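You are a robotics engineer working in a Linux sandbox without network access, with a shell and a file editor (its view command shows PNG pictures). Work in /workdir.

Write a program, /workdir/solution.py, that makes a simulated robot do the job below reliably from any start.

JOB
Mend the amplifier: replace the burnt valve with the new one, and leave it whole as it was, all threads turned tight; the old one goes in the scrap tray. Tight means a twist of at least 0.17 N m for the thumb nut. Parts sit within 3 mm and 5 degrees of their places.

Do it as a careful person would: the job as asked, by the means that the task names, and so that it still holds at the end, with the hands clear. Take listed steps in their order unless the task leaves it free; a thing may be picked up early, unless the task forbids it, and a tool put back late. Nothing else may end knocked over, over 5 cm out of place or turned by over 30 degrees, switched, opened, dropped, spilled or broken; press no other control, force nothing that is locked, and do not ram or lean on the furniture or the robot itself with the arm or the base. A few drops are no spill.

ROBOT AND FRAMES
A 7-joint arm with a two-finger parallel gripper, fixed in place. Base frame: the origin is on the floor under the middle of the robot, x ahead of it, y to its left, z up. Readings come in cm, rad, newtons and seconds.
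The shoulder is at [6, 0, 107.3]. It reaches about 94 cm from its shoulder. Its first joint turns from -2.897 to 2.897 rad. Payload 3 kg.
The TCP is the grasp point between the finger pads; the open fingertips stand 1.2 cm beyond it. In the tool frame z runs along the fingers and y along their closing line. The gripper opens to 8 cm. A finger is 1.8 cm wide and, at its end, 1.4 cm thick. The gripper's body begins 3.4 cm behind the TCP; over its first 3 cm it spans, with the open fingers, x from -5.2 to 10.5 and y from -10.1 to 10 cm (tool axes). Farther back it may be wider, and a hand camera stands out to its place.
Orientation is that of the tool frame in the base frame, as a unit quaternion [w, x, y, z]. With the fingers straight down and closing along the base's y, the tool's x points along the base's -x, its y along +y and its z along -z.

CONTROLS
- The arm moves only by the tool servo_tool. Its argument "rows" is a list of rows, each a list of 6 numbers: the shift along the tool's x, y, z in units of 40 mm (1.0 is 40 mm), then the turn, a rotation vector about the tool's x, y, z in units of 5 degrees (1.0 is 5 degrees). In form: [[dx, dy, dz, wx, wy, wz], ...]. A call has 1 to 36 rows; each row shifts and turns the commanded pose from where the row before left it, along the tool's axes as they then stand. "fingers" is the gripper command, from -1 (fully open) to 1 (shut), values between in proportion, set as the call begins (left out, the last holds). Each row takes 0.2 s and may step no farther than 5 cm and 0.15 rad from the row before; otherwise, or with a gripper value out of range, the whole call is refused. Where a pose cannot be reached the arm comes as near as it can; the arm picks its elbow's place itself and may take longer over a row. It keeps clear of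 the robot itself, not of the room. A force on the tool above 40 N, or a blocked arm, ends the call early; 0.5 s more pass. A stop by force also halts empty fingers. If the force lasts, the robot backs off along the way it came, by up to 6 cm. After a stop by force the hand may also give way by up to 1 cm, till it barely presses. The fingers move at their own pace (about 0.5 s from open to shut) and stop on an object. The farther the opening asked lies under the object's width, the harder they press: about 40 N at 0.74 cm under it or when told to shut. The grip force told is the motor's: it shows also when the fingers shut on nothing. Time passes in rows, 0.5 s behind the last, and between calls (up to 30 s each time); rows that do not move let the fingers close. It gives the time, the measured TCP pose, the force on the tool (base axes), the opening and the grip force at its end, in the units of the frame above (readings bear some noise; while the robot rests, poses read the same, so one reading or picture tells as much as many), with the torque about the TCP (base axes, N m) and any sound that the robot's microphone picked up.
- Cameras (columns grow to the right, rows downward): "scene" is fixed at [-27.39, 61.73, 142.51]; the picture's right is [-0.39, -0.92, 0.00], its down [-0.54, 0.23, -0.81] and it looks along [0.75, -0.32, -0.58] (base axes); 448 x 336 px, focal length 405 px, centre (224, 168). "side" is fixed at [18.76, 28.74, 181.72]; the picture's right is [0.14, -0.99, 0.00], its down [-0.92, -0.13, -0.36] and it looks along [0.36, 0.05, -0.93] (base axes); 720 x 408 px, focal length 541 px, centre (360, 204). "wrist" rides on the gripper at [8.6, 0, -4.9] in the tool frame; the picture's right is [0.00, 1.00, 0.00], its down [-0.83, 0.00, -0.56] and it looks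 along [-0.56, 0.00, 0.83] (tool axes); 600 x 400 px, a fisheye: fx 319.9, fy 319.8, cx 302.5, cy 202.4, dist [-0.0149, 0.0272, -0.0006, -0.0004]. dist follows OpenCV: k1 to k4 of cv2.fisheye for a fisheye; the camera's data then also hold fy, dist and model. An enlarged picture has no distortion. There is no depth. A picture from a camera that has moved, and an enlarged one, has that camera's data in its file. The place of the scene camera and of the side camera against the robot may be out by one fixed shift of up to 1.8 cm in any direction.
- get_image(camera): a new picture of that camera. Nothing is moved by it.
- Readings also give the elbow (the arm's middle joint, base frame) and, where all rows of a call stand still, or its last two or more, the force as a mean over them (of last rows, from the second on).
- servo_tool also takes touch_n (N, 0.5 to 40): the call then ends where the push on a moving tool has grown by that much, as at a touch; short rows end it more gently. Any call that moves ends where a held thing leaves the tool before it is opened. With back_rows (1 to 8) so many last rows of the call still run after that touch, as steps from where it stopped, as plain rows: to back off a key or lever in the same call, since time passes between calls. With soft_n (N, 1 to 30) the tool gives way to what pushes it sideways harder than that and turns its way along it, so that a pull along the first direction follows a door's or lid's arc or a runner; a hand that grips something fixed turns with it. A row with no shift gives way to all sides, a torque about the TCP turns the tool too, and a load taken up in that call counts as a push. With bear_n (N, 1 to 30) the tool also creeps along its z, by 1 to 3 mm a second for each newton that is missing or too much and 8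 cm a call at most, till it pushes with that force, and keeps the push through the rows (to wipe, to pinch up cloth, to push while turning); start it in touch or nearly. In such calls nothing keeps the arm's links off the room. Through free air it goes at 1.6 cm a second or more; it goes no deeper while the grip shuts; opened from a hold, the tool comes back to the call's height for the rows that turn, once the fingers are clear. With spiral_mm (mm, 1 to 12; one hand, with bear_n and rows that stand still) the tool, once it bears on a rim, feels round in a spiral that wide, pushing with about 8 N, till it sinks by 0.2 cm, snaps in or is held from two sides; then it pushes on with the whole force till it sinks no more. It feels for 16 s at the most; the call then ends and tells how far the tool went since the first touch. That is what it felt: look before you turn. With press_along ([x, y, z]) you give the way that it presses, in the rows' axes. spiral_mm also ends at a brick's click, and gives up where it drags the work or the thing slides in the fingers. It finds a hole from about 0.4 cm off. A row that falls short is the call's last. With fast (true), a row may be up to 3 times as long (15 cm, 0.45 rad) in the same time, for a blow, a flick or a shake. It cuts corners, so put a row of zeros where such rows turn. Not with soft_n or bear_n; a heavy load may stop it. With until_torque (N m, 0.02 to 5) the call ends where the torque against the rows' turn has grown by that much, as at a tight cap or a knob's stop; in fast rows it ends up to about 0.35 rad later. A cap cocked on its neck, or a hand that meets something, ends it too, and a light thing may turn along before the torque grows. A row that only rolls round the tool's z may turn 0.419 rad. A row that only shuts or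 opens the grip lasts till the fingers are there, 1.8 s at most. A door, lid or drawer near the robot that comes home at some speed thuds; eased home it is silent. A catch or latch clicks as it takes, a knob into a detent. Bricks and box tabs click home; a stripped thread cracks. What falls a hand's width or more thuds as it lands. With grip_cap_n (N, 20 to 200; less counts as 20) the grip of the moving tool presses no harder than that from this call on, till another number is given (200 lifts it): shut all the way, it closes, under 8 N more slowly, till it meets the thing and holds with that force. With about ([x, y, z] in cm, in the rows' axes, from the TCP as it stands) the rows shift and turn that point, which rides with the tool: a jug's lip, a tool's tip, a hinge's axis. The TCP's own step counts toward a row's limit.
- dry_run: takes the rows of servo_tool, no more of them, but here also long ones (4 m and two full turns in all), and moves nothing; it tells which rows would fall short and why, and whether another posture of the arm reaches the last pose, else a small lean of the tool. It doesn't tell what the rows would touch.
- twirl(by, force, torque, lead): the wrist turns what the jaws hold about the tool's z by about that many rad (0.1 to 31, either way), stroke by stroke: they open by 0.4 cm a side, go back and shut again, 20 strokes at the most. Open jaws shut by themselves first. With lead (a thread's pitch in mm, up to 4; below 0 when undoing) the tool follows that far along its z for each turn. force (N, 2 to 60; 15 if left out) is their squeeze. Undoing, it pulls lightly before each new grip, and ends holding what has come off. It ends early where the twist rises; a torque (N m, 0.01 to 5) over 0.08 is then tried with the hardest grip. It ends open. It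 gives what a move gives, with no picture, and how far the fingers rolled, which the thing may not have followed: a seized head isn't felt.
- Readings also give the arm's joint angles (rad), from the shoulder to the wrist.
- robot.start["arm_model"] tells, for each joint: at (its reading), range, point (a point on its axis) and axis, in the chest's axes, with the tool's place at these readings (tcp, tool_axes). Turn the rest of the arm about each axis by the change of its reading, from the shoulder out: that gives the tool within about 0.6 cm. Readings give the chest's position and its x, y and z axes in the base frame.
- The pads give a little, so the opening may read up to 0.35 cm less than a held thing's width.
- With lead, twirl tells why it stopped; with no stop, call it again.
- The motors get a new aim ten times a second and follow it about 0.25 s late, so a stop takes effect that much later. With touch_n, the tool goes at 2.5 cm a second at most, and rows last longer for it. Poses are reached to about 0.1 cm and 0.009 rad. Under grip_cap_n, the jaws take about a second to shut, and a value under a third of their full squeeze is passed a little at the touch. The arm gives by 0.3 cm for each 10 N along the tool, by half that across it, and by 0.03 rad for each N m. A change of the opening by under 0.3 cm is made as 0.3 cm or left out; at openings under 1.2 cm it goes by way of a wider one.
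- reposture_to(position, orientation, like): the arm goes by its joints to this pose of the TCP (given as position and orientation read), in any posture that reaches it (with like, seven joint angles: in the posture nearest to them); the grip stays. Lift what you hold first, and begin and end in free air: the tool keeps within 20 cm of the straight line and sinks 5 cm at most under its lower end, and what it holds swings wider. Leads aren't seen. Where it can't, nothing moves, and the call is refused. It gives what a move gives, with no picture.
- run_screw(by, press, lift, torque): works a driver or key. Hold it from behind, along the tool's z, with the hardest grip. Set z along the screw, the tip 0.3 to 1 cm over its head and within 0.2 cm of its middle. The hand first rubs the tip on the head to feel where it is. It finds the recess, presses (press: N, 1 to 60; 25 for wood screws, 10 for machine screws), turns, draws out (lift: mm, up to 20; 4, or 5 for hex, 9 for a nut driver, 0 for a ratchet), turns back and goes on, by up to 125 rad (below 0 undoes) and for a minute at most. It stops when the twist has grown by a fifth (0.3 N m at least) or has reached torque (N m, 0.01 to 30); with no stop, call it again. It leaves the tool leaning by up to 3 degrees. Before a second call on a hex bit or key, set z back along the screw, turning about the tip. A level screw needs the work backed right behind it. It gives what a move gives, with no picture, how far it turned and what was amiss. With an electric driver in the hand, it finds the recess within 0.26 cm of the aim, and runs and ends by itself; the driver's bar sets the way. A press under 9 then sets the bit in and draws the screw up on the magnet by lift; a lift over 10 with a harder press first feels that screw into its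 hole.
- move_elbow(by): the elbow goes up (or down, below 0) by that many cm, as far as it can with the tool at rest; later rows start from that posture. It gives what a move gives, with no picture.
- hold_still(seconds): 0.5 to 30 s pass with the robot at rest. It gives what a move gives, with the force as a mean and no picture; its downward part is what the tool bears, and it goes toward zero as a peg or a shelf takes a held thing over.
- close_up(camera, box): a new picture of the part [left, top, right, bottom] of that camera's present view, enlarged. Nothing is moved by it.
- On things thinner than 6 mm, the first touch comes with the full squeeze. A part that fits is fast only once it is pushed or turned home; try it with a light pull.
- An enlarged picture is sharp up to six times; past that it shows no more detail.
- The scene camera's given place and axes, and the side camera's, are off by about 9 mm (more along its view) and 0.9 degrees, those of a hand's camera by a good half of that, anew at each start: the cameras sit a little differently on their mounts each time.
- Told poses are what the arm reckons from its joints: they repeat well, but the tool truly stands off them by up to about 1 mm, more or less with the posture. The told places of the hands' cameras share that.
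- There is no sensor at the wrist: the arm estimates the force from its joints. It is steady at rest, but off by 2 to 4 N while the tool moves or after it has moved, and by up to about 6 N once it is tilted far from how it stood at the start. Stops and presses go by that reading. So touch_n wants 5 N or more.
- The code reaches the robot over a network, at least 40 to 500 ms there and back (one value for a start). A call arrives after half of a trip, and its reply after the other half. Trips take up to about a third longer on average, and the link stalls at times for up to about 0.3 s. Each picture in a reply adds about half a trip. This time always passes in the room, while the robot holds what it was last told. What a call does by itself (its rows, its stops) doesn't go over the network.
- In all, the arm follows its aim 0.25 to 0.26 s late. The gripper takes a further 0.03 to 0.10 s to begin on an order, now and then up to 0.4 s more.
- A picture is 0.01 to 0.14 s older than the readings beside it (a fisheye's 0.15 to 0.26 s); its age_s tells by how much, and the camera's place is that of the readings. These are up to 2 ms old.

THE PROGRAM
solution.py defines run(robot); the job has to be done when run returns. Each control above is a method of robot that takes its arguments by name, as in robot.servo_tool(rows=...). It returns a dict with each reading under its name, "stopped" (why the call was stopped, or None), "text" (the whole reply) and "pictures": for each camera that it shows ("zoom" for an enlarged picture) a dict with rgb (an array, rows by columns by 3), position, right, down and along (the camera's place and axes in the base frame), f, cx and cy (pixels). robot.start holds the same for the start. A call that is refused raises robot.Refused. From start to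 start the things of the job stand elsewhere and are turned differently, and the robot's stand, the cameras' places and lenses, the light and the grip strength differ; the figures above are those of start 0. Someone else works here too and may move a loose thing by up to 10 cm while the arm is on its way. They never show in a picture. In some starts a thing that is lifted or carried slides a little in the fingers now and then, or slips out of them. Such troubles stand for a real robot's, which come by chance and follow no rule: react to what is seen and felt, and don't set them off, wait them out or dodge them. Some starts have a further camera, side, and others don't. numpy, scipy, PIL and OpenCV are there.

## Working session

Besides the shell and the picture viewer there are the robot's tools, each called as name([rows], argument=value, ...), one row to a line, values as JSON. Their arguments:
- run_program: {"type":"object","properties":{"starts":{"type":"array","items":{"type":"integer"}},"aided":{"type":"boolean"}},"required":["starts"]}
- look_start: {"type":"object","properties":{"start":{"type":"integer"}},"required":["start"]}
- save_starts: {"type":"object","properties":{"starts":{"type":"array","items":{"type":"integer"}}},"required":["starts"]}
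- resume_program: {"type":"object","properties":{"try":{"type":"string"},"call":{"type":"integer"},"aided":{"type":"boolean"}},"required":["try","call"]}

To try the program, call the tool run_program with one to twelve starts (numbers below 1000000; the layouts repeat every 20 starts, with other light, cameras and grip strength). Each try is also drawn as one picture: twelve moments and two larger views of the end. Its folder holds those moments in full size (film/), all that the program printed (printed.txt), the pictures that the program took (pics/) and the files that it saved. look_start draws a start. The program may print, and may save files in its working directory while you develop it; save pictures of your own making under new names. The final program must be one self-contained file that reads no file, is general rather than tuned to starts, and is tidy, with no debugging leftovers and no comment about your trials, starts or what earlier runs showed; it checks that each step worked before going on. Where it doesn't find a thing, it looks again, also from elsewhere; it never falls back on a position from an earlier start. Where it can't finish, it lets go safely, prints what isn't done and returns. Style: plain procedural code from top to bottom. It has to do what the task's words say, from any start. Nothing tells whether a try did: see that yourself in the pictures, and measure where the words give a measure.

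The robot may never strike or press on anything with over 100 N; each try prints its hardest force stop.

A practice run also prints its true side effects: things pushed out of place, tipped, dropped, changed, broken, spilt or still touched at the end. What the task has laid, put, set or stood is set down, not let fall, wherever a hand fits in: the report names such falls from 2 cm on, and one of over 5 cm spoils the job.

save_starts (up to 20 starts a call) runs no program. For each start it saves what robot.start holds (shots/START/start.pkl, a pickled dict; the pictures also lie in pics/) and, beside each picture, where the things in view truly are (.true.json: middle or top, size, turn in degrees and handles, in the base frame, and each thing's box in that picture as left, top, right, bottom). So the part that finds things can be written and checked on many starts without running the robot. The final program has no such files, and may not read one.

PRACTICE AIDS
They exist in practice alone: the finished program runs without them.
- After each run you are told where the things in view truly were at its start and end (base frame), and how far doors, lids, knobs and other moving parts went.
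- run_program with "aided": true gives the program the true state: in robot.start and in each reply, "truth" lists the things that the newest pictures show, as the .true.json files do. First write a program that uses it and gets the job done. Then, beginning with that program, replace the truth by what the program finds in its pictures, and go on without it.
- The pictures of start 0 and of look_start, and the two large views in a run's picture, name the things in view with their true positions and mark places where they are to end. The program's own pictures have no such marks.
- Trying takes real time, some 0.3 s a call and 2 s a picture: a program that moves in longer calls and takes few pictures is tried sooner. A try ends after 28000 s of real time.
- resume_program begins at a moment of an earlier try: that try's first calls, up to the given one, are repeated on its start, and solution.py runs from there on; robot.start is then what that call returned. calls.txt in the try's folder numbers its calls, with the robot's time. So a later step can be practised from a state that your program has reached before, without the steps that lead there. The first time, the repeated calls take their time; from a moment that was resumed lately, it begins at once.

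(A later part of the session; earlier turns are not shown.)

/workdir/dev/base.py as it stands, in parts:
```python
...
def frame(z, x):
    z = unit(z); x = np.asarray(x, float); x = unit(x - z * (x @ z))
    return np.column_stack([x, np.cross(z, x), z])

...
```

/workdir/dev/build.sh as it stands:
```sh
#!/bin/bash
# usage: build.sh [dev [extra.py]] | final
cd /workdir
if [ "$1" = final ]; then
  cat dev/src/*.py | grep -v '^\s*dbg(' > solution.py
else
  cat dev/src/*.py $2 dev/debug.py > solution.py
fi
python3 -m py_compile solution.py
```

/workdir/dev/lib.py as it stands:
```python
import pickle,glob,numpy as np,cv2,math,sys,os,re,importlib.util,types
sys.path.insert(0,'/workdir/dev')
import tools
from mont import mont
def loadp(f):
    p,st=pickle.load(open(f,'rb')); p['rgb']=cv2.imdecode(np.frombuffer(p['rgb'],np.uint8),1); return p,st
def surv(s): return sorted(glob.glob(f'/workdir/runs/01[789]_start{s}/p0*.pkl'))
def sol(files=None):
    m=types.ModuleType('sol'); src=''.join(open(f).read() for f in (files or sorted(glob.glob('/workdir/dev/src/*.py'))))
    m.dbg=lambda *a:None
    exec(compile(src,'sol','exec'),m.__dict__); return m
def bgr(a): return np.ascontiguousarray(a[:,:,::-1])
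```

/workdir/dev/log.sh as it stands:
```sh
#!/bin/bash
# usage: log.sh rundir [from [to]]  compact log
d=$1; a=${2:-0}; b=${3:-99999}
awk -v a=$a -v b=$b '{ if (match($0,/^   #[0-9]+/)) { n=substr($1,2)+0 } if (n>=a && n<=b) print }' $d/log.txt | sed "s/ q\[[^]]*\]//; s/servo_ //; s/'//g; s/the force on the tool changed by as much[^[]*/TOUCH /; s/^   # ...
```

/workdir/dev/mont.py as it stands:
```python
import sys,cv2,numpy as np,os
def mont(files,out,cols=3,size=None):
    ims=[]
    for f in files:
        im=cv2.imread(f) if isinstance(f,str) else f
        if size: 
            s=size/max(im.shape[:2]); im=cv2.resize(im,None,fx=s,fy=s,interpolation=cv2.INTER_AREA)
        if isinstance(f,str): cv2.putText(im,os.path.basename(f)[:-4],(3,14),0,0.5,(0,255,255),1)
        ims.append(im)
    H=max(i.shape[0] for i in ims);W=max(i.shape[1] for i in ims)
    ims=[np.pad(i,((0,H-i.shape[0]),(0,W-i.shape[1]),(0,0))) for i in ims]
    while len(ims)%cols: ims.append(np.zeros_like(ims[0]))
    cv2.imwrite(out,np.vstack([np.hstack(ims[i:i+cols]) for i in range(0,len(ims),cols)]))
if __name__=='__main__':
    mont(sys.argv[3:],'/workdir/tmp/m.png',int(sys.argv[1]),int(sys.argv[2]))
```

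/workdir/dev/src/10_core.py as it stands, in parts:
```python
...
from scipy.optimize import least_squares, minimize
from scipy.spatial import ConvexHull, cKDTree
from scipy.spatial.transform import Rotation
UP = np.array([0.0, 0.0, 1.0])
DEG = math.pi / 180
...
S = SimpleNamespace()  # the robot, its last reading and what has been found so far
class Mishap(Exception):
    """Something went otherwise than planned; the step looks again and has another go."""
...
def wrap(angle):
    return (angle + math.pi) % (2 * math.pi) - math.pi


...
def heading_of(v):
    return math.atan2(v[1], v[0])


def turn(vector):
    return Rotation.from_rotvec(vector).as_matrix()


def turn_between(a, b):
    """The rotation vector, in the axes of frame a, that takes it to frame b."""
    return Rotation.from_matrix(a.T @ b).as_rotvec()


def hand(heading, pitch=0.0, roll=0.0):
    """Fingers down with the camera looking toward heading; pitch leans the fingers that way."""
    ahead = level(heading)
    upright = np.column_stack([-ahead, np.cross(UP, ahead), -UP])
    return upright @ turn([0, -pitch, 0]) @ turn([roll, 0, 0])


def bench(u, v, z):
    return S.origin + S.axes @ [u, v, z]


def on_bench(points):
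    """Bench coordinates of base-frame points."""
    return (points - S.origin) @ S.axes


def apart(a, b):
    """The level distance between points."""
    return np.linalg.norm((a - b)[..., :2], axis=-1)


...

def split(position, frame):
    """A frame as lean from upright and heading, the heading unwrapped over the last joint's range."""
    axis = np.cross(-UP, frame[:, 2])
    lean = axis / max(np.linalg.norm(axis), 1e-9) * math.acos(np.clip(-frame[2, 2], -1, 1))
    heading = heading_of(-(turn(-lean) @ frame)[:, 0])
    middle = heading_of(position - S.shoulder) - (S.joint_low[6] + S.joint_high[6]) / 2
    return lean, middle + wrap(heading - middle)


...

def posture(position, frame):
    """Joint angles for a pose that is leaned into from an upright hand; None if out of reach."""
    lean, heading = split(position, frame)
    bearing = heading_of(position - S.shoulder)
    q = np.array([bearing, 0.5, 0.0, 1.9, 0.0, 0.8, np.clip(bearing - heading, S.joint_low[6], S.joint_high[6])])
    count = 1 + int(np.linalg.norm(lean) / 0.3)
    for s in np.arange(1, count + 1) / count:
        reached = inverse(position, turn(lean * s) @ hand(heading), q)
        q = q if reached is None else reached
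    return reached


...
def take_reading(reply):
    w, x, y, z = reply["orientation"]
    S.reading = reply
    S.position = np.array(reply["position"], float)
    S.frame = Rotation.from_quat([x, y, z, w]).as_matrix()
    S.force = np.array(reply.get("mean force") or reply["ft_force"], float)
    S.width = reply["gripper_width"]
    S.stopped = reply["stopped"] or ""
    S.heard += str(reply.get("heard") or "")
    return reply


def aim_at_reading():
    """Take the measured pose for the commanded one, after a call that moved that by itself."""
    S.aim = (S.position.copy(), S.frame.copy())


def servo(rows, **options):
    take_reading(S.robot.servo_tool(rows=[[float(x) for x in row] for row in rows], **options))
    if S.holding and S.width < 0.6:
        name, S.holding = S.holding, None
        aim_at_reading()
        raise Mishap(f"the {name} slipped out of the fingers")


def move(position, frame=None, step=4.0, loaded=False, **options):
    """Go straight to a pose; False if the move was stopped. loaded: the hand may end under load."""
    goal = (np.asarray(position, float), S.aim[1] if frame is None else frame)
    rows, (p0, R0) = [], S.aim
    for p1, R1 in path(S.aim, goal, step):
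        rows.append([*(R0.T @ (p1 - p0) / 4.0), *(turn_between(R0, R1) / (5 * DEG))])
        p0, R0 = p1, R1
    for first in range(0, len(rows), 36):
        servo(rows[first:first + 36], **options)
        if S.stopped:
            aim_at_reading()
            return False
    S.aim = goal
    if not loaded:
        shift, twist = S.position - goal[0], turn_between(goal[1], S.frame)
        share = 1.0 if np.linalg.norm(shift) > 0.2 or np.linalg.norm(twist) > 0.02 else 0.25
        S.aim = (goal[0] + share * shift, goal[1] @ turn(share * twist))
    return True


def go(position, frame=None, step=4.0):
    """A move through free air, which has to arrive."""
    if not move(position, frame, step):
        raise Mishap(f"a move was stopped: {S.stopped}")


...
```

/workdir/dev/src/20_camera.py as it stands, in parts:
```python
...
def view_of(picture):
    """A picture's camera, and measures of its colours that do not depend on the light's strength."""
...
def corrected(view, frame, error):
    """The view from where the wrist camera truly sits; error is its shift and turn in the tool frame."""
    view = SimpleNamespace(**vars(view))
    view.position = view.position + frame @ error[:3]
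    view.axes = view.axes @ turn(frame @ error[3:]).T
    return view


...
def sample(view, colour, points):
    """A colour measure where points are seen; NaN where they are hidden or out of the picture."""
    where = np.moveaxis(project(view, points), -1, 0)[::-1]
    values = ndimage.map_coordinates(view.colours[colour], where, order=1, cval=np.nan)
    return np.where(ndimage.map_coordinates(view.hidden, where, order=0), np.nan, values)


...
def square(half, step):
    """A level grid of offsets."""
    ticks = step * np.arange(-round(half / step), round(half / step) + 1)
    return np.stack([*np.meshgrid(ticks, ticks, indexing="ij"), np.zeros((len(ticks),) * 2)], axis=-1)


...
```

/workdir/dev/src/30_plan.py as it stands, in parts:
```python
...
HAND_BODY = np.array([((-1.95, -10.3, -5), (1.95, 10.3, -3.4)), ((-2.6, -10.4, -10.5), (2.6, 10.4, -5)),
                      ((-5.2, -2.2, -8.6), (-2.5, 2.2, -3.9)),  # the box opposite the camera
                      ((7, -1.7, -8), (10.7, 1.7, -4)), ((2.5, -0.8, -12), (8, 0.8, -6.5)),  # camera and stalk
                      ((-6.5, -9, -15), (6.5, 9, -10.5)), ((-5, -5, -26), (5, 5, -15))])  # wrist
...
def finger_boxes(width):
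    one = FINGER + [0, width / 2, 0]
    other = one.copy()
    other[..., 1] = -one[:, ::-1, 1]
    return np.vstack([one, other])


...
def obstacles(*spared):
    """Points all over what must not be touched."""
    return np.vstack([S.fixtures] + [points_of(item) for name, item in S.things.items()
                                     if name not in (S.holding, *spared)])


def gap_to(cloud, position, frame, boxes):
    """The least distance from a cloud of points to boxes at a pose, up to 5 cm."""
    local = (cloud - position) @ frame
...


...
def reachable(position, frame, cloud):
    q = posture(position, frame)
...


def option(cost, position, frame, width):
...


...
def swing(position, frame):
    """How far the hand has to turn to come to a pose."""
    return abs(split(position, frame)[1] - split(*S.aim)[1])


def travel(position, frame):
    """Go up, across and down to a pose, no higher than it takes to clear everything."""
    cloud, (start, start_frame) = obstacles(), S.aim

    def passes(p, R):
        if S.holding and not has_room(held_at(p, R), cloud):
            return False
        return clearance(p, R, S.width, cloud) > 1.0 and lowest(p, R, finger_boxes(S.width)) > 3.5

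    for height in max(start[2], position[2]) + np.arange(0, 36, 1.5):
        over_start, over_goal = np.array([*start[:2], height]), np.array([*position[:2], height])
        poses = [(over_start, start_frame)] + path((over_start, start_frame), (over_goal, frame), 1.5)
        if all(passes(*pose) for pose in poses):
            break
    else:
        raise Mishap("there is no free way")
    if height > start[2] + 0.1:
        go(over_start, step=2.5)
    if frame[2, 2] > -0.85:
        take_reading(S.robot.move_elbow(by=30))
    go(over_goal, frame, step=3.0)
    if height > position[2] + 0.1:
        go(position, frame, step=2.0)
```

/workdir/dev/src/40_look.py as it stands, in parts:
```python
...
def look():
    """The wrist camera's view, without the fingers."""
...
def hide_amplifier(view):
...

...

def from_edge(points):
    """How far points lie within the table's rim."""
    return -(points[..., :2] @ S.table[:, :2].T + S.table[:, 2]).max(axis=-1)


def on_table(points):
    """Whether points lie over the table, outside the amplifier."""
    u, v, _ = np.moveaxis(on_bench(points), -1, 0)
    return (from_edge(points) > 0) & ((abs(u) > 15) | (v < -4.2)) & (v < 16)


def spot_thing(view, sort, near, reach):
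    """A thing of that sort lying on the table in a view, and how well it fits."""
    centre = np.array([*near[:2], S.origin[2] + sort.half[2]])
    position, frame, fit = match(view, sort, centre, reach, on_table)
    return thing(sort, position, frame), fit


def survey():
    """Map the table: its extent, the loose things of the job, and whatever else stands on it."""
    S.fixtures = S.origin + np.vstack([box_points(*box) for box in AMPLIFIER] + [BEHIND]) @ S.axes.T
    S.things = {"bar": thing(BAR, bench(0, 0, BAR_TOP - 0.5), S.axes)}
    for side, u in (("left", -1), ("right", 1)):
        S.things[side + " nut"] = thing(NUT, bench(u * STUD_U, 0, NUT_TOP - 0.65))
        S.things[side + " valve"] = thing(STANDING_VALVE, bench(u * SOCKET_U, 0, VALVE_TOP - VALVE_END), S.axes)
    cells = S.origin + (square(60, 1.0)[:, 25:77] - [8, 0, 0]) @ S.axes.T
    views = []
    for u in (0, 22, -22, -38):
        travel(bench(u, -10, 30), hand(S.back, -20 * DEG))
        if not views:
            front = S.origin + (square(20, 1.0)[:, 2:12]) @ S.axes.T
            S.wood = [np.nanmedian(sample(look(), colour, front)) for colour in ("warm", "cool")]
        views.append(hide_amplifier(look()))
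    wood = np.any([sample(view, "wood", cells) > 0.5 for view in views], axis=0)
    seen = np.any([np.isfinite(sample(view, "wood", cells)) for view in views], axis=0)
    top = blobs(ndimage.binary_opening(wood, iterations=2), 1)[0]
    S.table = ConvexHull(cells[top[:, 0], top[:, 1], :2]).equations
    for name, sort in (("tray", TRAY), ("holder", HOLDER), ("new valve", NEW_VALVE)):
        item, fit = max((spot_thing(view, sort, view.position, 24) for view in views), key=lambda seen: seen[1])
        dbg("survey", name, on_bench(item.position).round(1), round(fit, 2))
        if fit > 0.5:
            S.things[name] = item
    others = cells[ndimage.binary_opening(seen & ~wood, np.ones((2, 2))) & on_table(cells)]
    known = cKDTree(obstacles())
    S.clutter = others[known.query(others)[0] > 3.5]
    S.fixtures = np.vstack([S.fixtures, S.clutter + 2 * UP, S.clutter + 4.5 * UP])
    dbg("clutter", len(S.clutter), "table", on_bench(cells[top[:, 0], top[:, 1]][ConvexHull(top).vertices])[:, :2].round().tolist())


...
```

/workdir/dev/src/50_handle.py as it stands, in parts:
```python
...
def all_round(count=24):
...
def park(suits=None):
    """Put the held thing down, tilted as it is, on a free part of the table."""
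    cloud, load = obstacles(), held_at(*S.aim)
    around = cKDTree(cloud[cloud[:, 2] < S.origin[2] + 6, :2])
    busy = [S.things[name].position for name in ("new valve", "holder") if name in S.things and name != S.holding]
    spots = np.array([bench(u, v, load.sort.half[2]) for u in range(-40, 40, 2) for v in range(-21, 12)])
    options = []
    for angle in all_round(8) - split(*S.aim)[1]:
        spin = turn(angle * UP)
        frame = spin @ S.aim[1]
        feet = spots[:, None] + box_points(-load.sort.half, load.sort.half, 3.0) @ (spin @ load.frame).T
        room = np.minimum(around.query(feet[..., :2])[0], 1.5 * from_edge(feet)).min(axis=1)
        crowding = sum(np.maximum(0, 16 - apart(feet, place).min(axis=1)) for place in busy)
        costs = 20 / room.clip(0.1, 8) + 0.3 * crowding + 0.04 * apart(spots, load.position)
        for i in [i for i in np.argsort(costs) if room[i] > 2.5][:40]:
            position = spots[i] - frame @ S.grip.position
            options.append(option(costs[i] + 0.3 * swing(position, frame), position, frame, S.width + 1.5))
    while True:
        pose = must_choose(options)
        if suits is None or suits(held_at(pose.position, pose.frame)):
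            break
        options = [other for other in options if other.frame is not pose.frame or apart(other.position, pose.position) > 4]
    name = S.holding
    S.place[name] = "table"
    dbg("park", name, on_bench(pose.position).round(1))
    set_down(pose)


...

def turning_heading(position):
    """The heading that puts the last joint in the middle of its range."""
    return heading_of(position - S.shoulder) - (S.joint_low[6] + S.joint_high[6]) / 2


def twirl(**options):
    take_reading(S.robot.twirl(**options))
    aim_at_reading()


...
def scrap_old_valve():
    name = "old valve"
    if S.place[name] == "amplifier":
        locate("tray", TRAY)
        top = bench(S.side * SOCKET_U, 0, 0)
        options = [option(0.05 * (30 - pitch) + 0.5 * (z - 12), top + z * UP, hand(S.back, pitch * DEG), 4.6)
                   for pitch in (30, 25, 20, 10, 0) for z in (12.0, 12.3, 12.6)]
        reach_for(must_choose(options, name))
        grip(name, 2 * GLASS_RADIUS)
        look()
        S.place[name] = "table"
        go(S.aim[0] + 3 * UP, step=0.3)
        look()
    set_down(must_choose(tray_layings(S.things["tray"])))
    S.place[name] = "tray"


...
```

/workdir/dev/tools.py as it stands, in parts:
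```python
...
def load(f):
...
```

View /workdir/tmp/m.png

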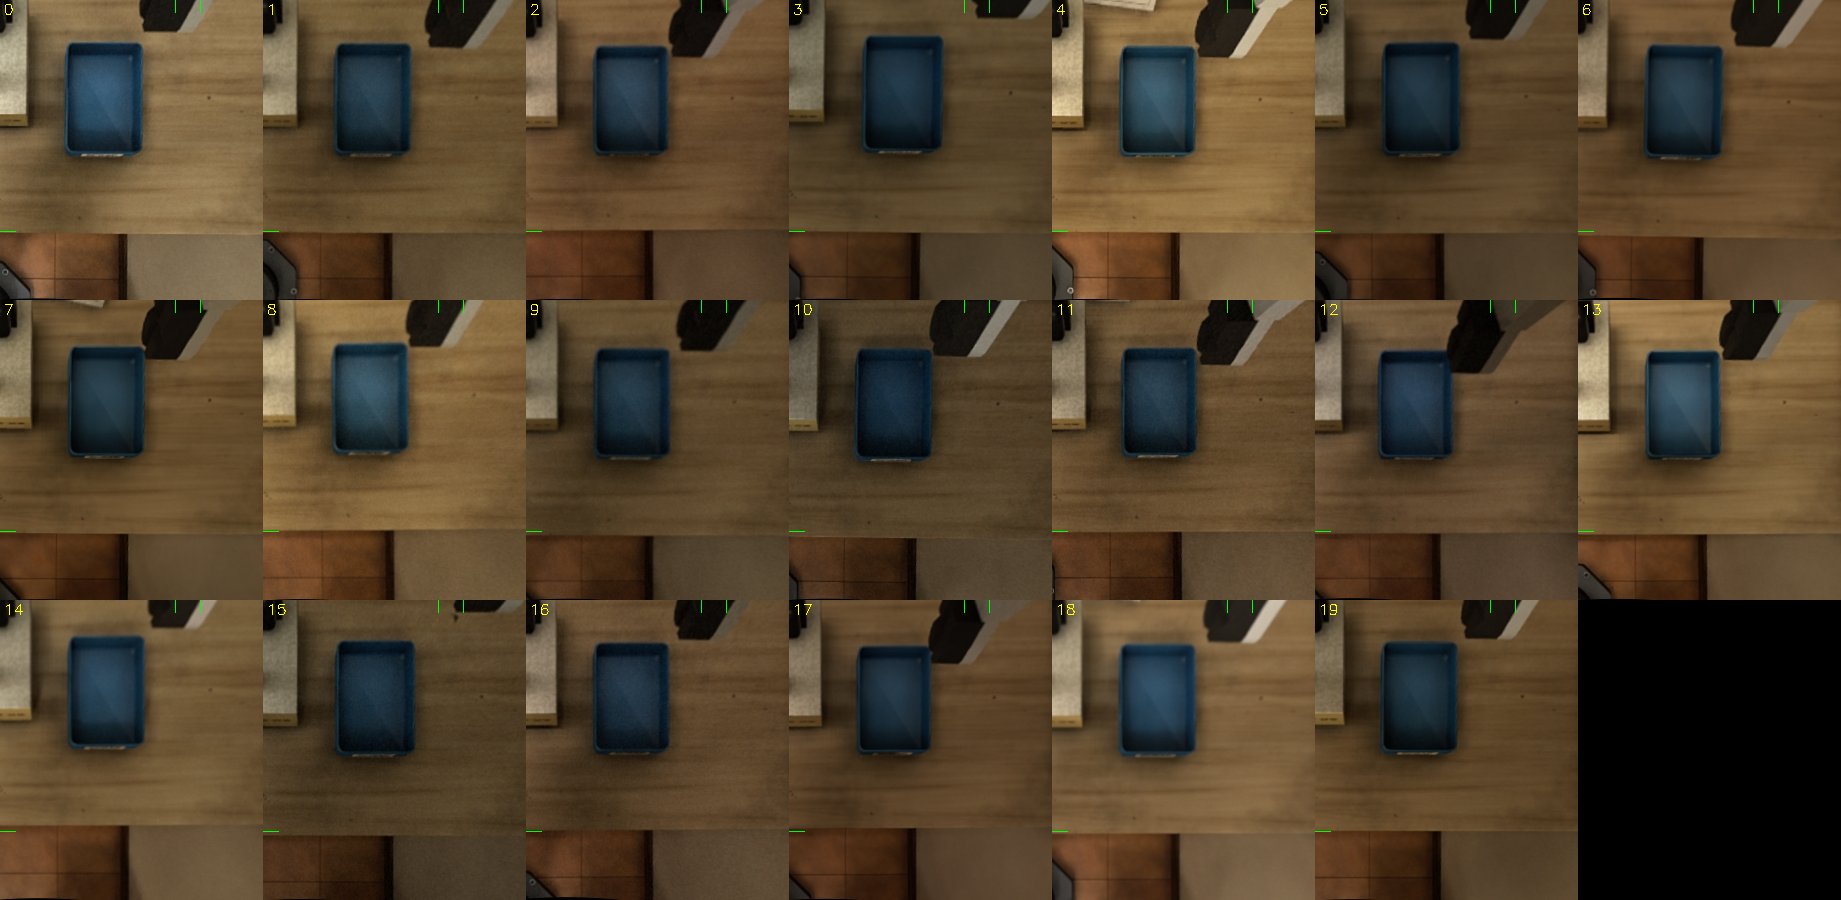

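```bash
cd /workdir && python3 - <<'E'
p='dev/src/40_look.py'; s=open(p).read()
a=s.index('def from_edge'); b=s.index('def spot_thing')
s=s[:a]+'''def from_edge(points):
    """How far points lie behind the table's front edge."""
    return on_bench(points)[..., 1] - S.front


def on_table(points):
    """Whether points lie over the table, outside the amplifier."""
    u, v, _ = np.moveaxis(on_bench(points), -1, 0)
    return (v > S.front) & (v < 16) & ((abs(u) > 15) | (v < -4.2))


'''+s[b:]
a=s.index('    cells = S.origin + (square(60'); b=s.index('    for name, sort in (("tray"')
s=s[:a]+'''    views = []
    for u in (0, 22, -22, -38):
        travel(bench(u, -10, 30), hand(S.back, -20 * DEG))
        if not views:
            view, before = look(), np.array([bench(u, v, 0) for u in range(-20, 21) for v in range(-17, -8)])
            S.wood = [np.nanmedian(sample(view, colour, before)) for colour in ("warm", "cool")]
        views.append(hide_amplifier(look()))
    cells = np.array([[bench(u, v, 0) for v in range(-35, 17)] for u in range(-60, 46)])
    woods = np.array([sample(view, "wood", cells) for view in views])
    wood, seen = (woods > 0.5).any(axis=0), np.isfinite(woods).any(axis=0)
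    S.front = np.median(on_bench(cells)[0, ndimage.binary_opening(wood, np.ones((3, 3))).argmax(axis=1), 1])
'''+s[b:]
s=s.replace('''"table", on_bench(cells[top[:, 0], top[:, 1]][ConvexHull(top).vertices])[:, :2].round().tolist())''','''"front", S.front)''')
open(p,'w').write(s)
p='dev/src/10_core.py'; s=open(p).read()
s=s.replace("from scipy.spatial import ConvexHull, cKDTree","from scipy.spatial import cKDTree")
a=s.index('def split('); b=s.index('def posture(')
s=s[:a]+'''def easy_heading(position):
    """The heading that puts the last joint in the middle of its range."""
    return heading_of(position - S.shoulder) - (S.joint_low[6] + S.joint_high[6]) / 2


def split(position, frame, near=None):
    """A frame as lean from upright and heading, the heading within half a turn of near or the easy one."""
    axis = np.cross(-UP, frame[:, 2])
    lean = axis / max(np.linalg.norm(axis), 1e-9) * math.acos(np.clip(-frame[2, 2], -1, 1))
    near = easy_heading(position) if near is None else near
    return lean, near + wrap(heading_of(-(turn(-lean) @ frame)[:, 0]) - near)


def present_heading():
    return split(*S.aim, near=heading_of(S.position - S.shoulder) - S.joints[6])[1]


def path(start, goal, step=4.0):
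    """Poses along a straight line that turn the hand, from how it is turned now, the way its last joint allows."""
    (p0, R0), (p1, R1) = start, goal
    (lean0, heading0), (lean1, heading1) = split(p0, R0, present_heading()), split(p1, R1)
    if abs(wrap(heading1 - heading0)) < 0.2 and apart(p0, p1) < 3:
        heading1 = heading0 + wrap(heading1 - heading0)
    angle = np.linalg.norm(lean1 - lean0) + abs(heading1 - heading0)
    count = max(1, math.ceil(np.linalg.norm(p1 - p0) / step), math.ceil(angle / 0.14))
    return [(p0 + (p1 - p0) * s,
             turn(lean0 + (lean1 - lean0) * s) @ hand(heading0 + (heading1 - heading0) * s))
            for s in np.arange(1, count + 1) / count]


'''+s[b:]
s=s.replace('''    S.width = reply["gripper_width"]
''','''    S.joints, S.width = np.array(reply["joint angles"]), reply["gripper_width"]
''')
a=s.index('def move('); b=s.index('def go(')
s=s[:a]+'''def move(position, frame=None, step=4.0, loaded=False, **options):
    """Go straight to a pose; False if the move was stopped. loaded: the hand may end under load."""
    goal = (np.asarray(position, float), S.aim[1] if frame is None else frame)
    poses = [S.aim] + path(S.aim, goal, step)
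    rows = [[*(R0.T @ (p1 - p0) / 4.0), *(turn_between(R0, R1) / (5 * DEG))]
            for (p0, R0), (p1, R1) in zip(poses, poses[1:])]
    for first in range(0, len(rows), 36):
        servo(rows[first:first + 36], **options)
        if S.stopped:
            aim_at_reading()
            return False
        p, R = poses[min(first + 36, len(rows))]
        if np.linalg.norm(S.position - p) > 1.2 or np.linalg.norm(turn_between(R, S.frame)) > 0.1:
            aim_at_reading()
            raise Mishap("the arm fell short of a pose")
    S.aim = goal
    if not loaded:
        shift, twist = S.position - goal[0], turn_between(goal[1], S.frame)
        share = 1.0 if np.linalg.norm(shift) > 0.2 or np.linalg.norm(twist) > 0.02 else 0.25
        S.aim = (goal[0] + share * shift, goal[1] @ turn(share * twist))
    return True


'''+s[b:]
open(p,'w').write(s)
p='dev/src/30_plan.py'; s=open(p).read()
s=s.replace("return abs(split(position, frame)[1] - split(*S.aim)[1])","return abs(split(position, frame)[1] - present_heading())")
s=s.replace('''    if frame[2, 2] > -0.85:
        take_reading''','''    if abs(S.joints[2]) > 0.4:
        take_reading''')
open(p,'w').write(s)
p='dev/src/50_handle.py'; s=open(p).read()
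a=s.index('def turning_heading'); b=s.index('def twirl(')
s=s[:a]+s[b:]
s=s.replace('turning_heading','easy_heading').replace("all_round(8) - split(*S.aim)[1]","all_round(8) - present_heading()")
open(p,'w').write(s)
E
dev/build.sh dev && echo ok
```

```text
ok
```

run_program(starts=[0], aided=true)

```text
start 0: the program ran to its end; ended at 655 s after 166 calls; force stops 0; side effects: none; picture: runs/023_start0/film.png
truly, at the start (base frame, cm): retainer bar middle [53.3, 39.8, 88.4], turned -45.0 degrees; valve middle [50.7, 42.3, 83.2], turned -45.0 degrees; valve middle [25.7, 62.0, 75.5], turned 104.0 degrees; thumb nut middle [46.7, 46.3, 89.5], turned -45.0 degrees; thumb nut middle [59.8, 33.3, 89.5], turned -45.0 degrees; burnt valve middle [55.8, 37.3, 83.2], turned -45.0 degrees; scrap tray top [70.9, 20.7, 74.4], turned -45.0 degrees
truly, at the end (base frame, cm): retainer bar middle [68.9, 1.6, 74.5], turned 0.0 degrees; valve middle [50.7, 42.3, 83.2], turned -45.0 degrees; valve middle [25.7, 62.0, 75.5], turned 104.0 degrees; thumb nut middle [46.2, 21.5, 74.6], turned -90.0 degrees; thumb nut middle [52.6, 10.8, 74.6], turned 45.0 degrees; burnt valve middle [55.8, 37.2, 83.2], turned -45.0 degrees; scrap tray top [70.9, 20.7, 74.4], turned -45.0 degrees; scrap tray middle [70.9, 20.7, 75.5], turned -45.0 degrees; valve amplifier middle [55.6, 42.1, 82.1], turned -45.0 degrees; amplifier leaflet middle [78.9, 60.9, 87.3], turned -36.0 degrees
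the hand has no room; trying again
the hand has no room; trying again
the hand has no room; trying again
the hand has no room; trying again
not done: scrap_old_valve the hand has no room
```

```bash
cd /workdir && grep -v '^   #' runs/023_start0/log.txt | tail -n +9 | grep -v '^stud\|^camera'; W=150 dev/log.sh runs/023_start0 93 150 | grep -v 'hold_s\|^==='
```

```text
=== step survey ()
survey tray [26.1 -1.1  1.5] 0.73
survey holder [-24.8  -3.8   1.1] 0.72
survey new valve [-35.   -3.9   1.5] 0.8
clutter 652 front -31.000000000000014
=== step feel_studs ()
=== step take_nut_off (-1,)
park left nut [  8.  -18.    1.4]
=== step take_nut_off (1,)
park right nut [ 20.  -21.    1.5]
=== step take_bar_off ()
park bar [ 39.1 -14.9   1.4]
=== step find_burnt_valve ()
shades {-1: np.float32(-10.3074), 1: np.float32(-6.6499414)}
=== step scrap_old_valve ()
locate tray [26.02 -0.85  1.5 ] 89.7 0.78
!!! mishap the hand has no room
=== step scrap_old_valve ()
locate tray [26.02 -0.83  1.5 ] 89.8 0.8
!!! mishap the hand has no room
=== step scrap_old_valve ()
locate tray [26.02 -0.84  1.5 ] 89.7 0.8
!!! mishap the hand has no room
=== step scrap_old_valve ()
locate tray [26.02 -0.82  1.5 ] 89.7 0.79
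!!! mishap the hand has no room
#93 336s {rows: 2} -> [-9.13,-0.0,20.03] F[0.2,-0.6,-1.6] Mz-0.04 w2.35 g38 [go<rise<take_nut_off]
park left nut [ 8. -18. 1.4]
#94 338s move_e {by: 30} -> [-9.23,0.03,19.97] F[-0.3,-0.7,-0.7] Mz0.01 w2.35 g39 [travel<set_down<park]
#95 341s {rows: 9} -> [8.0,-17.98,19.96] F[1.8,0.2,-0.6] Mz-0.02 w2.35 g39 [go<travel<set_down]
#96 343s {rows: 8} -> [8.03,-17.93,4.4] F[0.7,-0.4,0.6] Mz0.03 w2.35 g39 [go<travel<set_down]
#98 get_image {camera: wrist} [look<set_down<park]
#99 351s {rows: 25,touch_n: 6} -> [7.96,-17.89,1.52] F[0.9,-1.3,0.6] Mz0.00 w2.35 g39 stopped in row 21: TOUCH [feel<set_down<park]
#100 352s {rows: 1,fingers: 0.04} -> [7.96,-17.89,1.54] F[0.8,-1.4,0.9] Mz0.01 w3.86 g0 [fingers<release<set_down]
#101 354s {rows: 3} -> [7.96,-17.92,5.48] F[-0.3,-0.7,-1.2] Mz0.03 w3.86 g0 [go<rise<set_down]
#102 355s {rows: 1,fingers: 0.0} -> [7.97,-17.91,5.48] F[-0.4,-0.7,-1.2] Mz0.04 w3.86 g0 [fingers<reach_for<take_nut_off]
#103 358s {rows: 7} -> [7.95,-17.86,20.78] F[1.2,-0.6,-1.2] Mz-0.09 w3.86 g0 [go<travel<reach_for]
#104 359s move_e {by: 30} -> [7.94,-17.86,20.79] F[1.1,-0.6,-0.7] Mz-0.07 w3.86 g0 [travel<reach_for<take_nut_off]
#105 364s {rows: 19} -> [9.29,-0.0,20.79] F[0.0,-0.9,-0.3] Mz0.04 w3.86 g0 [go<travel<reach_for]
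#106 368s {rows: 15,touch_n: 6} -> [9.24,0.01,16.33] F[0.5,-0.7,0.7] Mz0.00 w3.86 g0 [feel<reach_for<take_nut_off]
#107 432s twirl {by: -31,force: 20,lead: -1.0} -> [9.19,-0.0,16.63] F[1.4,-0.5,-1.1] Mz-0.03 w3.83 g0 [twirl<take_nut_off<carry_out]
#108 504s twirl {by: -31,force: 20,lead: -1.0} -> [9.2,0.03,16.92] F[0.2,-0.5,-0.5] Mz0.01 w3.89 g0 [twirl<take_nut_off<carry_out]
#109 548s twirl {by: -31,force: 20,lead: -1.0} -> [9.14,-0.03,17.61] F[0.9,-1.1,-1.2] Mz0.02 w2.38 g20 it has come off its thread and is still held [t
#110 549s {rows: 1,fingers: 1.0} -> [9.14,-0.03,17.59] F[0.9,-1.0,-1.1] Mz0.01 w2.35 g39 [fingers<grip<take_nut_off]
#111 550s {rows: 2} -> [9.16,-0.04,20.17] F[1.0,-0.5,-1.4] Mz-0.10 w2.35 g39 [go<rise<take_nut_off]
park right nut [ 20. -21. 1.5]
#112 552s move_e {by: 30} -> [9.17,-0.05,20.12] F[0.9,0.0,-0.4] Mz-0.03 w2.35 g39 [travel<set_down<park]
#113 555s {rows: 9} -> [20.12,-20.97,20.11] F[1.6,0.6,0.0] Mz0.04 w2.35 g39 [go<travel<set_down]
#114 558s {rows: 8} -> [20.12,-20.99,4.45] F[1.5,-1.3,0.0] Mz0.04 w2.35 g39 [go<travel<set_down]
#116 get_image {camera: wrist} [look<set_down<park]
#117 566s {rows: 25,touch_n: 6} -> [20.1,-20.97,1.59] F[1.6,-1.2,1.4] Mz0.06 w2.35 g39 stopped in row 21: TOUCH [feel<set_down<park]
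#118 567s {rows: 6,touch_n: 6} -> [20.1,-20.97,1.59] F[1.8,-1.3,1.2] Mz0.05 w2.35 g39 stopped in row 3: TOUCH [feel<set_down<park]
#119 569s {rows: 1,fingers: 0.04} -> [20.1,-20.97,1.59] F[1.9,-1.0,0.8] Mz0.05 w3.86 g0 [fingers<release<set_down]
#120 570s {rows: 3} -> [20.16,-20.97,5.58] F[1.3,0.3,-1.1] Mz0.02 w3.86 g0 [go<rise<set_down]
#121 572s {rows: 1,fingers: -0.12} -> [20.17,-20.97,5.59] F[1.2,0.4,-1.0] Mz0.02 w4.44 g0 [fingers<reach_for<take_bar_off]
#122 574s {rows: 6} -> [20.11,-21.09,19.75] F[0.2,0.6,-1.4] Mz0.01 w4.44 g0 [go<travel<reach_for]
#123 575s move_e {by: 30} -> [20.12,-21.07,19.73] F[0.2,0.5,-1.5] Mz0.02 w4.44 g0 [travel<reach_for<take_bar_off]
#124 578s {rows: 10} -> [1.52,-0.07,19.8] F[0.6,0.5,-0.8] Mz0.05 w4.44 g0 [go<travel<reach_for]
#125 583s {rows: 16,touch_n: 6} -> [1.49,-0.02,15.38] F[0.6,0.1,1.2] Mz0.08 w4.44 g0 [feel<reach_for<take_bar_off]
#126 585s {rows: 1,fingers: 1.0} -> [1.49,-0.02,15.34] F[0.4,-0.3,1.6] Mz0.07 w2.32 g41 [fingers<grip<take_bar_off]
#128 get_image {camera: wrist} [look<take_bar_off<carry_out]
#129 589s {rows: 7} -> [1.48,-0.1,18.85] F[0.4,-1.1,-2.8] Mz-0.05 w2.32 g41 [go<take_bar_off<carry_out]
park bar [ 39.1 -14.9 1.4]
#130 592s move_e {by: 30} -> [1.49,-0.03,18.86] F[0.1,-0.3,-2.0] Mz0.00 w2.32 g40 [travel<set_down<park]
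#131 595s {rows: 14} -> [39.05,-14.94,18.75] F[0.0,0.6,-0.5] Mz-0.02 w2.32 g40 [go<travel<set_down]
#132 598s {rows: 8} -> [39.05,-14.87,4.45] F[0.7,0.5,0.0] Mz0.10 w2.32 g40 [go<travel<set_down]
#134 get_image {camera: wrist} [look<set_down<park]
#135 606s {rows: 25,touch_n: 6} -> [39.12,-14.84,1.43] F[1.6,0.0,0.9] Mz0.16 w2.32 g40 stopped in row 23: TOUCH [feel<set_down<park]
#136 608s {rows: 1,fingers: 0.05} -> [39.01,-14.88,1.46] F[1.8,-0.3,0.5] Mz0.14 w3.83 g0 [fingers<release<set_down]
#137 609s {rows: 3} -> [39.05,-14.92,5.41] F[0.5,0.5,-1.2] Mz-0.01 w3.83 g0 [go<rise<set_down]
#138 612s {rows: 8} -> [39.0,-15.0,24.18] F[0.2,-0.5,-1.8] Mz-0.02 w3.83 g0 [go<travel<look_down]
#139 616s {rows: 16} -> [-5.58,-3.44,24.21] F[0.3,-0.6,0.8] Mz-0.11 w3.83 g0 [go<travel<look_down]
#141 get_image {camera: wrist} [look<look_past<look_down]
shades {-1: np.float32(-10.3074),1: np.float32(-6.6499414)}
#142 620s move_e {by: 30} -> [-5.61,-3.42,24.2] F[0.5,-0.6,0.6] Mz-0.07 w3.83 g0 [travel<look_down<locate]
#143 623s {rows: 10} -> [22.93,-6.8,24.19] F[1.4,0.1,-0.6] Mz0.01 w3.83 g0 [go<travel<look_down]
#144 626s {rows: 8} -> [22.96,-6.68,9.66] F[0.3,-0.1,-0.1] Mz0.00 w3.83 g0 [go<travel<look_down]
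#146 get_image {camera: wrist} [look<look_past<look_down]
locate tray [26.02 -0.85 1.5 ] 89.7 0.78
!!! mishap the hand has no room
#147 629s {rows: 1,fingers: -0.12} -> [22.96,-6.7,9.65] F[0.3,-0.2,-0.3] Mz0.01 w4.52 g0 [fingers<carry_out]
#148 631s {rows: 3} -> [22.91,-6.72,12.58] F[2.0,0.4,-1.3] Mz-0.06 w4.52 g0 [carry_out]
#149 632s {rows: 1} -> [22.87,-6.39,12.57] F[1.0,-0.6,-1.2] Mz0.02 w4.52 g0 [go<travel<look_down]
#150 634s {rows: 2} -> [22.84,-6.38,9.64] F[1.3,0.3,0.2] Mz0.03 w4.52 g0 [go<travel<look_down]
```

```bash
cd /workdir && cat > tmp/t7.py <<'E'
import sys; sys.path.insert(0,'dev')
from lib import *
m=sol(); globals().update({k:v for k,v in vars(m).items() if not k.startswith('__')})
p,st=loadp('runs/023_start0/p146.pkl'); vars(S).update(st)
top=bench(3.6,0,0); cloud=obstacles('old valve')
for pitch in (30,25,20,10,0):
    for z in (12,12.3,12.6):
        P,R=top+z*UP,hand(S.back,pitch*DEG)
        print(pitch,z,[round(gap_to(cloud,P,R,b[None]),2) for b in np.vstack([HAND_BODY,finger_boxes(4.6)])],reachable(P,R,cloud))
fs=[f for f in sorted(glob.glob('runs/023_start0/p*.pkl')) if 'survey' in loadp(f)[1]['who']][1:]
views=[]
for f in fs:
    p,st=loadp(f); vars(S).update(st); views.append(hide_amplifier(corrected(view_of(p),S.frame,S.camera_error)))
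cells = np.array([[bench(u, v, 0) for v in range(-35, 17)] for u in range(-60, 46)])
woods = np.array([sample(view, "wood", cells) for view in views])
print(np.nanmean(woods,axis=(0,1)).round(2))
E
python3 tmp/t7.py 2>&1 | grep -v Warn
```

```text
30 12 [0.0, 1.07, 3.02, 5.0, 5.0, 5.0, 5.0, 1.9, 0.75, 1.45, 0.3] True
30 12.3 [0.0, 1.33, 3.07, 5.0, 5.0, 5.0, 5.0, 1.9, 0.75, 1.45, 0.3] True
30 12.6 [0.0, 1.59, 3.14, 5.0, 5.0, 5.0, 5.0, 1.9, 0.75, 1.45, 0.3] True
25 12 [0.0, 0.93, 3.02, 5.0, 5.0, 5.0, 5.0, 1.9, 0.75, 1.45, 0.3] True
25 12.3 [0.0, 1.2, 3.06, 5.0, 5.0, 5.0, 5.0, 1.9, 0.75, 1.45, 0.3] True
25 12.6 [0.0, 1.47, 3.14, 5.0, 5.0, 5.0, 5.0, 1.9, 0.75, 1.45, 0.3] True
20 12 [0.0, 0.82, 3.07, 5.0, 5.0, 5.0, 5.0, 1.9, 0.75, 1.45, 0.3] True
20 12.3 [0.0, 1.1, 3.11, 5.0, 5.0, 5.0, 5.0, 1.9, 0.75, 1.45, 0.3] True
20 12.6 [0.0, 1.38, 3.17, 5.0, 5.0, 5.0, 5.0, 1.9, 0.75, 1.45, 0.3] True
10 12 [0.0, 0.69, 3.3, 5.0, 5.0, 5.0, 5.0, 1.9, 0.75, 1.45, 0.3] True
10 12.3 [0.0, 0.99, 3.32, 5.0, 5.0, 5.0, 5.0, 1.9, 0.75, 1.45, 0.3] True
10 12.6 [0.0, 1.28, 3.36, 5.0, 5.0, 5.0, 5.0, 1.9, 0.75, 1.45, 0.3] True
0 12 [0.0, 0.7, 3.67, 5.0, 5.0, 5.0, 5.0, 1.9, 0.75, 1.45, 0.3] True
0 12.3 [0.0, 1.0, 3.67, 5.0, 5.0, 5.0, 5.0, 1.9, 0.75, 1.45, 0.3] True
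0 12.6 [0.0, 1.3, 3.67, 5.0, 5.0, 5.0, 5.0, 1.9, 0.75, 1.45, 0.3] True
[0.45 0.4  0.36 0.33 0.29 0.27 0.26 0.24 0.24 0.24 0.24 0.23 0.23 0.23
 0.59 1.   1.   1.   1.   1.   0.97 0.98 1.   1.   1.   0.97 0.97 0.9
 0.87 0.79 0.73 0.63 0.62 0.59 0.61 0.74 0.77 0.78 0.8  0.81 0.79 0.76
 0.77 0.78 0.79 0.91 0.77 0.72 0.73 0.71 0.71 0.71]
```

```bash
cd /workdir && python3 - <<'E'
p='dev/src/40_look.py'; s=open(p).read()
a=s.index('    S.front = np.median('); b=s.index('    for name, sort in (("tray"')
s=s[:a]+'''    share = (woods > 0.5).sum(axis=(0, 1)) / np.maximum(np.isfinite(woods).sum(axis=(0, 1)), 1)
    S.front = on_bench(cells[0, 1 + np.argmax(share[2:25] - share[:23])])[1]
'''+s[b:]
open(p,'w').write(s)
p='dev/src/50_handle.py'; s=open(p).read()
s=s.replace('''        options = [option(0.05 * (30 - pitch) + 0.5 * (z - 12), top + z * UP, hand(S.back, pitch * DEG), 4.6)
                   for pitch in (30, 25, 20, 10, 0) for z in (12.0, 12.3, 12.6)]
''','''        options = [option(0.05 * abs(45 - pitch) + 0.01 * abs(aside) + (z - 11.5), top + z * UP,
                          hand(S.back + aside * DEG, pitch * DEG), 4.6)
                   for pitch in (45, 35, 25) for aside in range(-45, 46, 15) for z in (11.5, 12.0)]
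''')
open(p,'w').write(s)
E
dev/build.sh dev && echo ok
```

```text
ok
```

run_program(starts=[0], aided=true)

```text
start 0: the program ran to its end; ended at 696 s after 182 calls; force stops 0; side effects: none; picture: runs/024_start0/film.png
truly, at the start (base frame, cm): retainer bar middle [53.3, 39.8, 88.4], turned -45.0 degrees; valve middle [50.7, 42.3, 83.2], turned -45.0 degrees; valve middle [25.7, 62.0, 75.5], turned 104.0 degrees; thumb nut middle [46.7, 46.3, 89.5], turned -45.0 degrees; thumb nut middle [59.8, 33.3, 89.5], turned -45.0 degrees; burnt valve middle [55.8, 37.3, 83.2], turned -45.0 degrees; scrap tray top [70.9, 20.7, 74.4], turned -45.0 degrees
truly, at the end (base frame, cm): retainer bar middle [67.3, 3.0, 74.5], turned -45.0 degrees; valve middle [50.7, 42.3, 83.2], turned -45.0 degrees; valve middle [25.7, 62.0, 75.5], turned 104.0 degrees; thumb nut middle [35.7, 36.3, 74.6], turned -135.0 degrees; thumb nut middle [49.1, 24.4, 74.6], turned -90.0 degrees; burnt valve middle [55.8, 37.2, 83.2], turned -45.0 degrees; scrap tray top [70.9, 20.7, 74.4], turned -45.0 degrees; scrap tray middle [70.9, 20.7, 75.5], turned -45.0 degrees; valve amplifier middle [55.6, 42.1, 82.1], turned -45.0 degrees; amplifier leaflet middle [78.9, 60.9, 87.3], turned -36.0 degrees
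not done: scrap_old_valve the tray was not found
```

```bash
cd /workdir && grep -v '^   #' runs/024_start0/log.txt | tail -n +9 | grep -v '^stud\|^camera'; W=150 dev/log.sh runs/024_start0 140 160 | grep -v 'hold_s\|^==='; cat > dev/pics.py <<'E'
"""pics.py run who-substring|numbers [cols size] -> tmp/m.png"""
import sys; sys.path.insert(0,'/workdir/dev')
from lib import *
def pick(run,key):
    fs=sorted(glob.glob(run+'/p[0-9]*.pkl'))
    if re.fullmatch(r'[0-9,]+',key): return [f for f in fs if int(os.path.basename(f)[1:-4]) in map(int,key.split(','))]
    return [f for f in fs if re.search(key,loadp(f)[1]['who'])]
if __name__=='__main__':
    ims=[]
    for run in sys.argv[1].split(','):
      for f in pick(run,sys.argv[2]):
        p,st=loadp(f); im=bgr(p['rgb']); im=np.clip(im*(110/max(np.median(im),40)),0,255).astype(np.uint8)
        cv2.putText(im,os.path.basename(f)[1:-4]+' '+st['who'][5:45],(3,18),0,0.6,(0,255,255),2); ims.append(im)
    mont(ims,'/workdir/tmp/m.png',int(sys.argv[3]) if len(sys.argv)>3 else 4,int(sys.argv[4]) if len(sys.argv)>4 else 400)
E
python3 dev/pics.py runs/024_start0 locate 4 360
```

```text
=== step survey ()
survey tray [26.1 -1.1  1.5] 0.74
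survey holder [-24.9  -4.1   1.1] 0.68
survey new valve [-35.   -3.9   1.5] 0.81
clutter 116 front -20.999999999999996
=== step feel_studs ()
=== step take_nut_off (-1,)
park left nut [-10.  -15.    1.4]
=== step take_nut_off (1,)
park right nut [  8.  -13.9   1.5]
=== step take_bar_off ()
park bar [ 37.6 -16.    1.4]
=== step find_burnt_valve ()
shades {-1: np.float32(-10.145954), 1: np.float32(-6.500184)}
=== step scrap_old_valve ()
locate tray [28.59 -3.32  1.5 ] 179.8 0.45
locate tray [26.01 -0.92  1.5 ] 89.9 0.91
locate tray [28.57 -4.13  1.5 ] 179.6 0.22
locate tray [-16.12 -20.54   1.5 ] -136.1 0.1
locate tray [ -5.85 -19.1    1.5 ] 112.8 0.06
locate tray [26.   -0.97  1.5 ] 89.9 0.91
locate tray [28.56 -4.57  1.5 ] -179.4 0.23
locate tray [-26.97 -19.45   1.5 ] 47.0 0.0
locate tray [-40.85   0.45   1.5 ] 140.4 0.06
locate tray [25.97 -0.91  1.5 ] 89.8 0.9
locate tray [28.55 -3.35  1.5 ] 179.9 0.45
#141 get_image {camera: wrist} [look<look_past<look_down]
shades {-1: np.float32(-10.145954),1: np.float32(-6.500184)}
#142 624s move_e {by: 30} -> [-6.39,0.09,24.18] F[0.9,-0.3,0.9] Mz-0.09 w3.83 g0 [travel<look_down<locate]
#143 626s {rows: 9} -> [19.69,-1.16,24.19] F[-0.5,0.8,0.0] Mz-0.06 w3.83 g0 [go<travel<look_down]
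#144 628s {rows: 6} -> [19.7,-1.11,12.57] F[-0.1,-0.9,-0.6] Mz0.02 w3.83 g0 [go<travel<look_down]
#146 get_image {camera: wrist} [look<look_past<look_down]
locate tray [28.59 -3.32 1.5 ] 179.8 0.45
#147 633s {rows: 4} -> [19.66,-1.15,20.5] F[0.7,-0.6,-1.8] Mz-0.10 w3.83 g0 [go<travel<look_down]
#148 634s {rows: 1} -> [19.65,-1.13,20.51] F[0.8,-0.6,-1.6] Mz-0.10 w3.83 g0 [go<travel<look_down]
#150 get_image {camera: wrist} [look<look_past<look_down]
locate tray [26.01 -0.92 1.5 ] 89.9 0.91
#151 638s {rows: 1} -> [19.59,-1.03,20.51] F[0.5,-0.8,-1.3] Mz-0.06 w3.83 g0 [go<travel<look_down]
#152 640s {rows: 4} -> [19.61,-0.96,12.56] F[-0.2,-0.7,1.2] Mz-0.04 w3.83 g0 [go<travel<look_down]
#154 get_image {camera: wrist} [look<look_past<look_down]
locate tray [28.57 -4.13 1.5 ] 179.6 0.22
#155 644s {rows: 4} -> [19.61,-1.03,22.47] F[0.4,0.0,0.2] Mz-0.02 w3.83 g0 [go<travel<look_down]
#156 648s {rows: 17} -> [-28.38,-5.89,22.61] F[1.5,-0.9,0.2] Mz0.02 w3.83 g0 [go<travel<look_down]
#158 get_image {camera: wrist} [look<look_past<look_down]
locate tray [-16.12 -20.54 1.5 ] -136.1 0.1
#159 654s {rows: 8} -> [-6.44,-14.03,22.58] F[0.8,-0.5,-1.0] Mz0.03 w3.83 g0 [go<travel<look_down]Traceback (most recent call last):
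  File "/workdir/dev/pics.py", line 14, in <module>
    mont(ims,'/workdir/tmp/m.png',int(sys.argv[3]) if len(sys.argv)>3 else 4,int(sys.argv[4]) if len(sys.argv)>4 else 400)
    ~~~~^^^^^^^^^^^^^^^^^^^^^^^^^^^^^^^^^^^^^^^^^^^^^^^^^^^^^^^^^^^^^^^^^^^^^^^^^^^^^^^^^^^^^^^^^^^^^^^^^^^^^^^^^^^^^^^^^^
  File "/workdir/dev/mont.py", line 10, in mont
    H=max(i.shape[0] for i in ims);W=max(i.shape[1] for i in ims)
ValueError: max() iterable argument is empty
```

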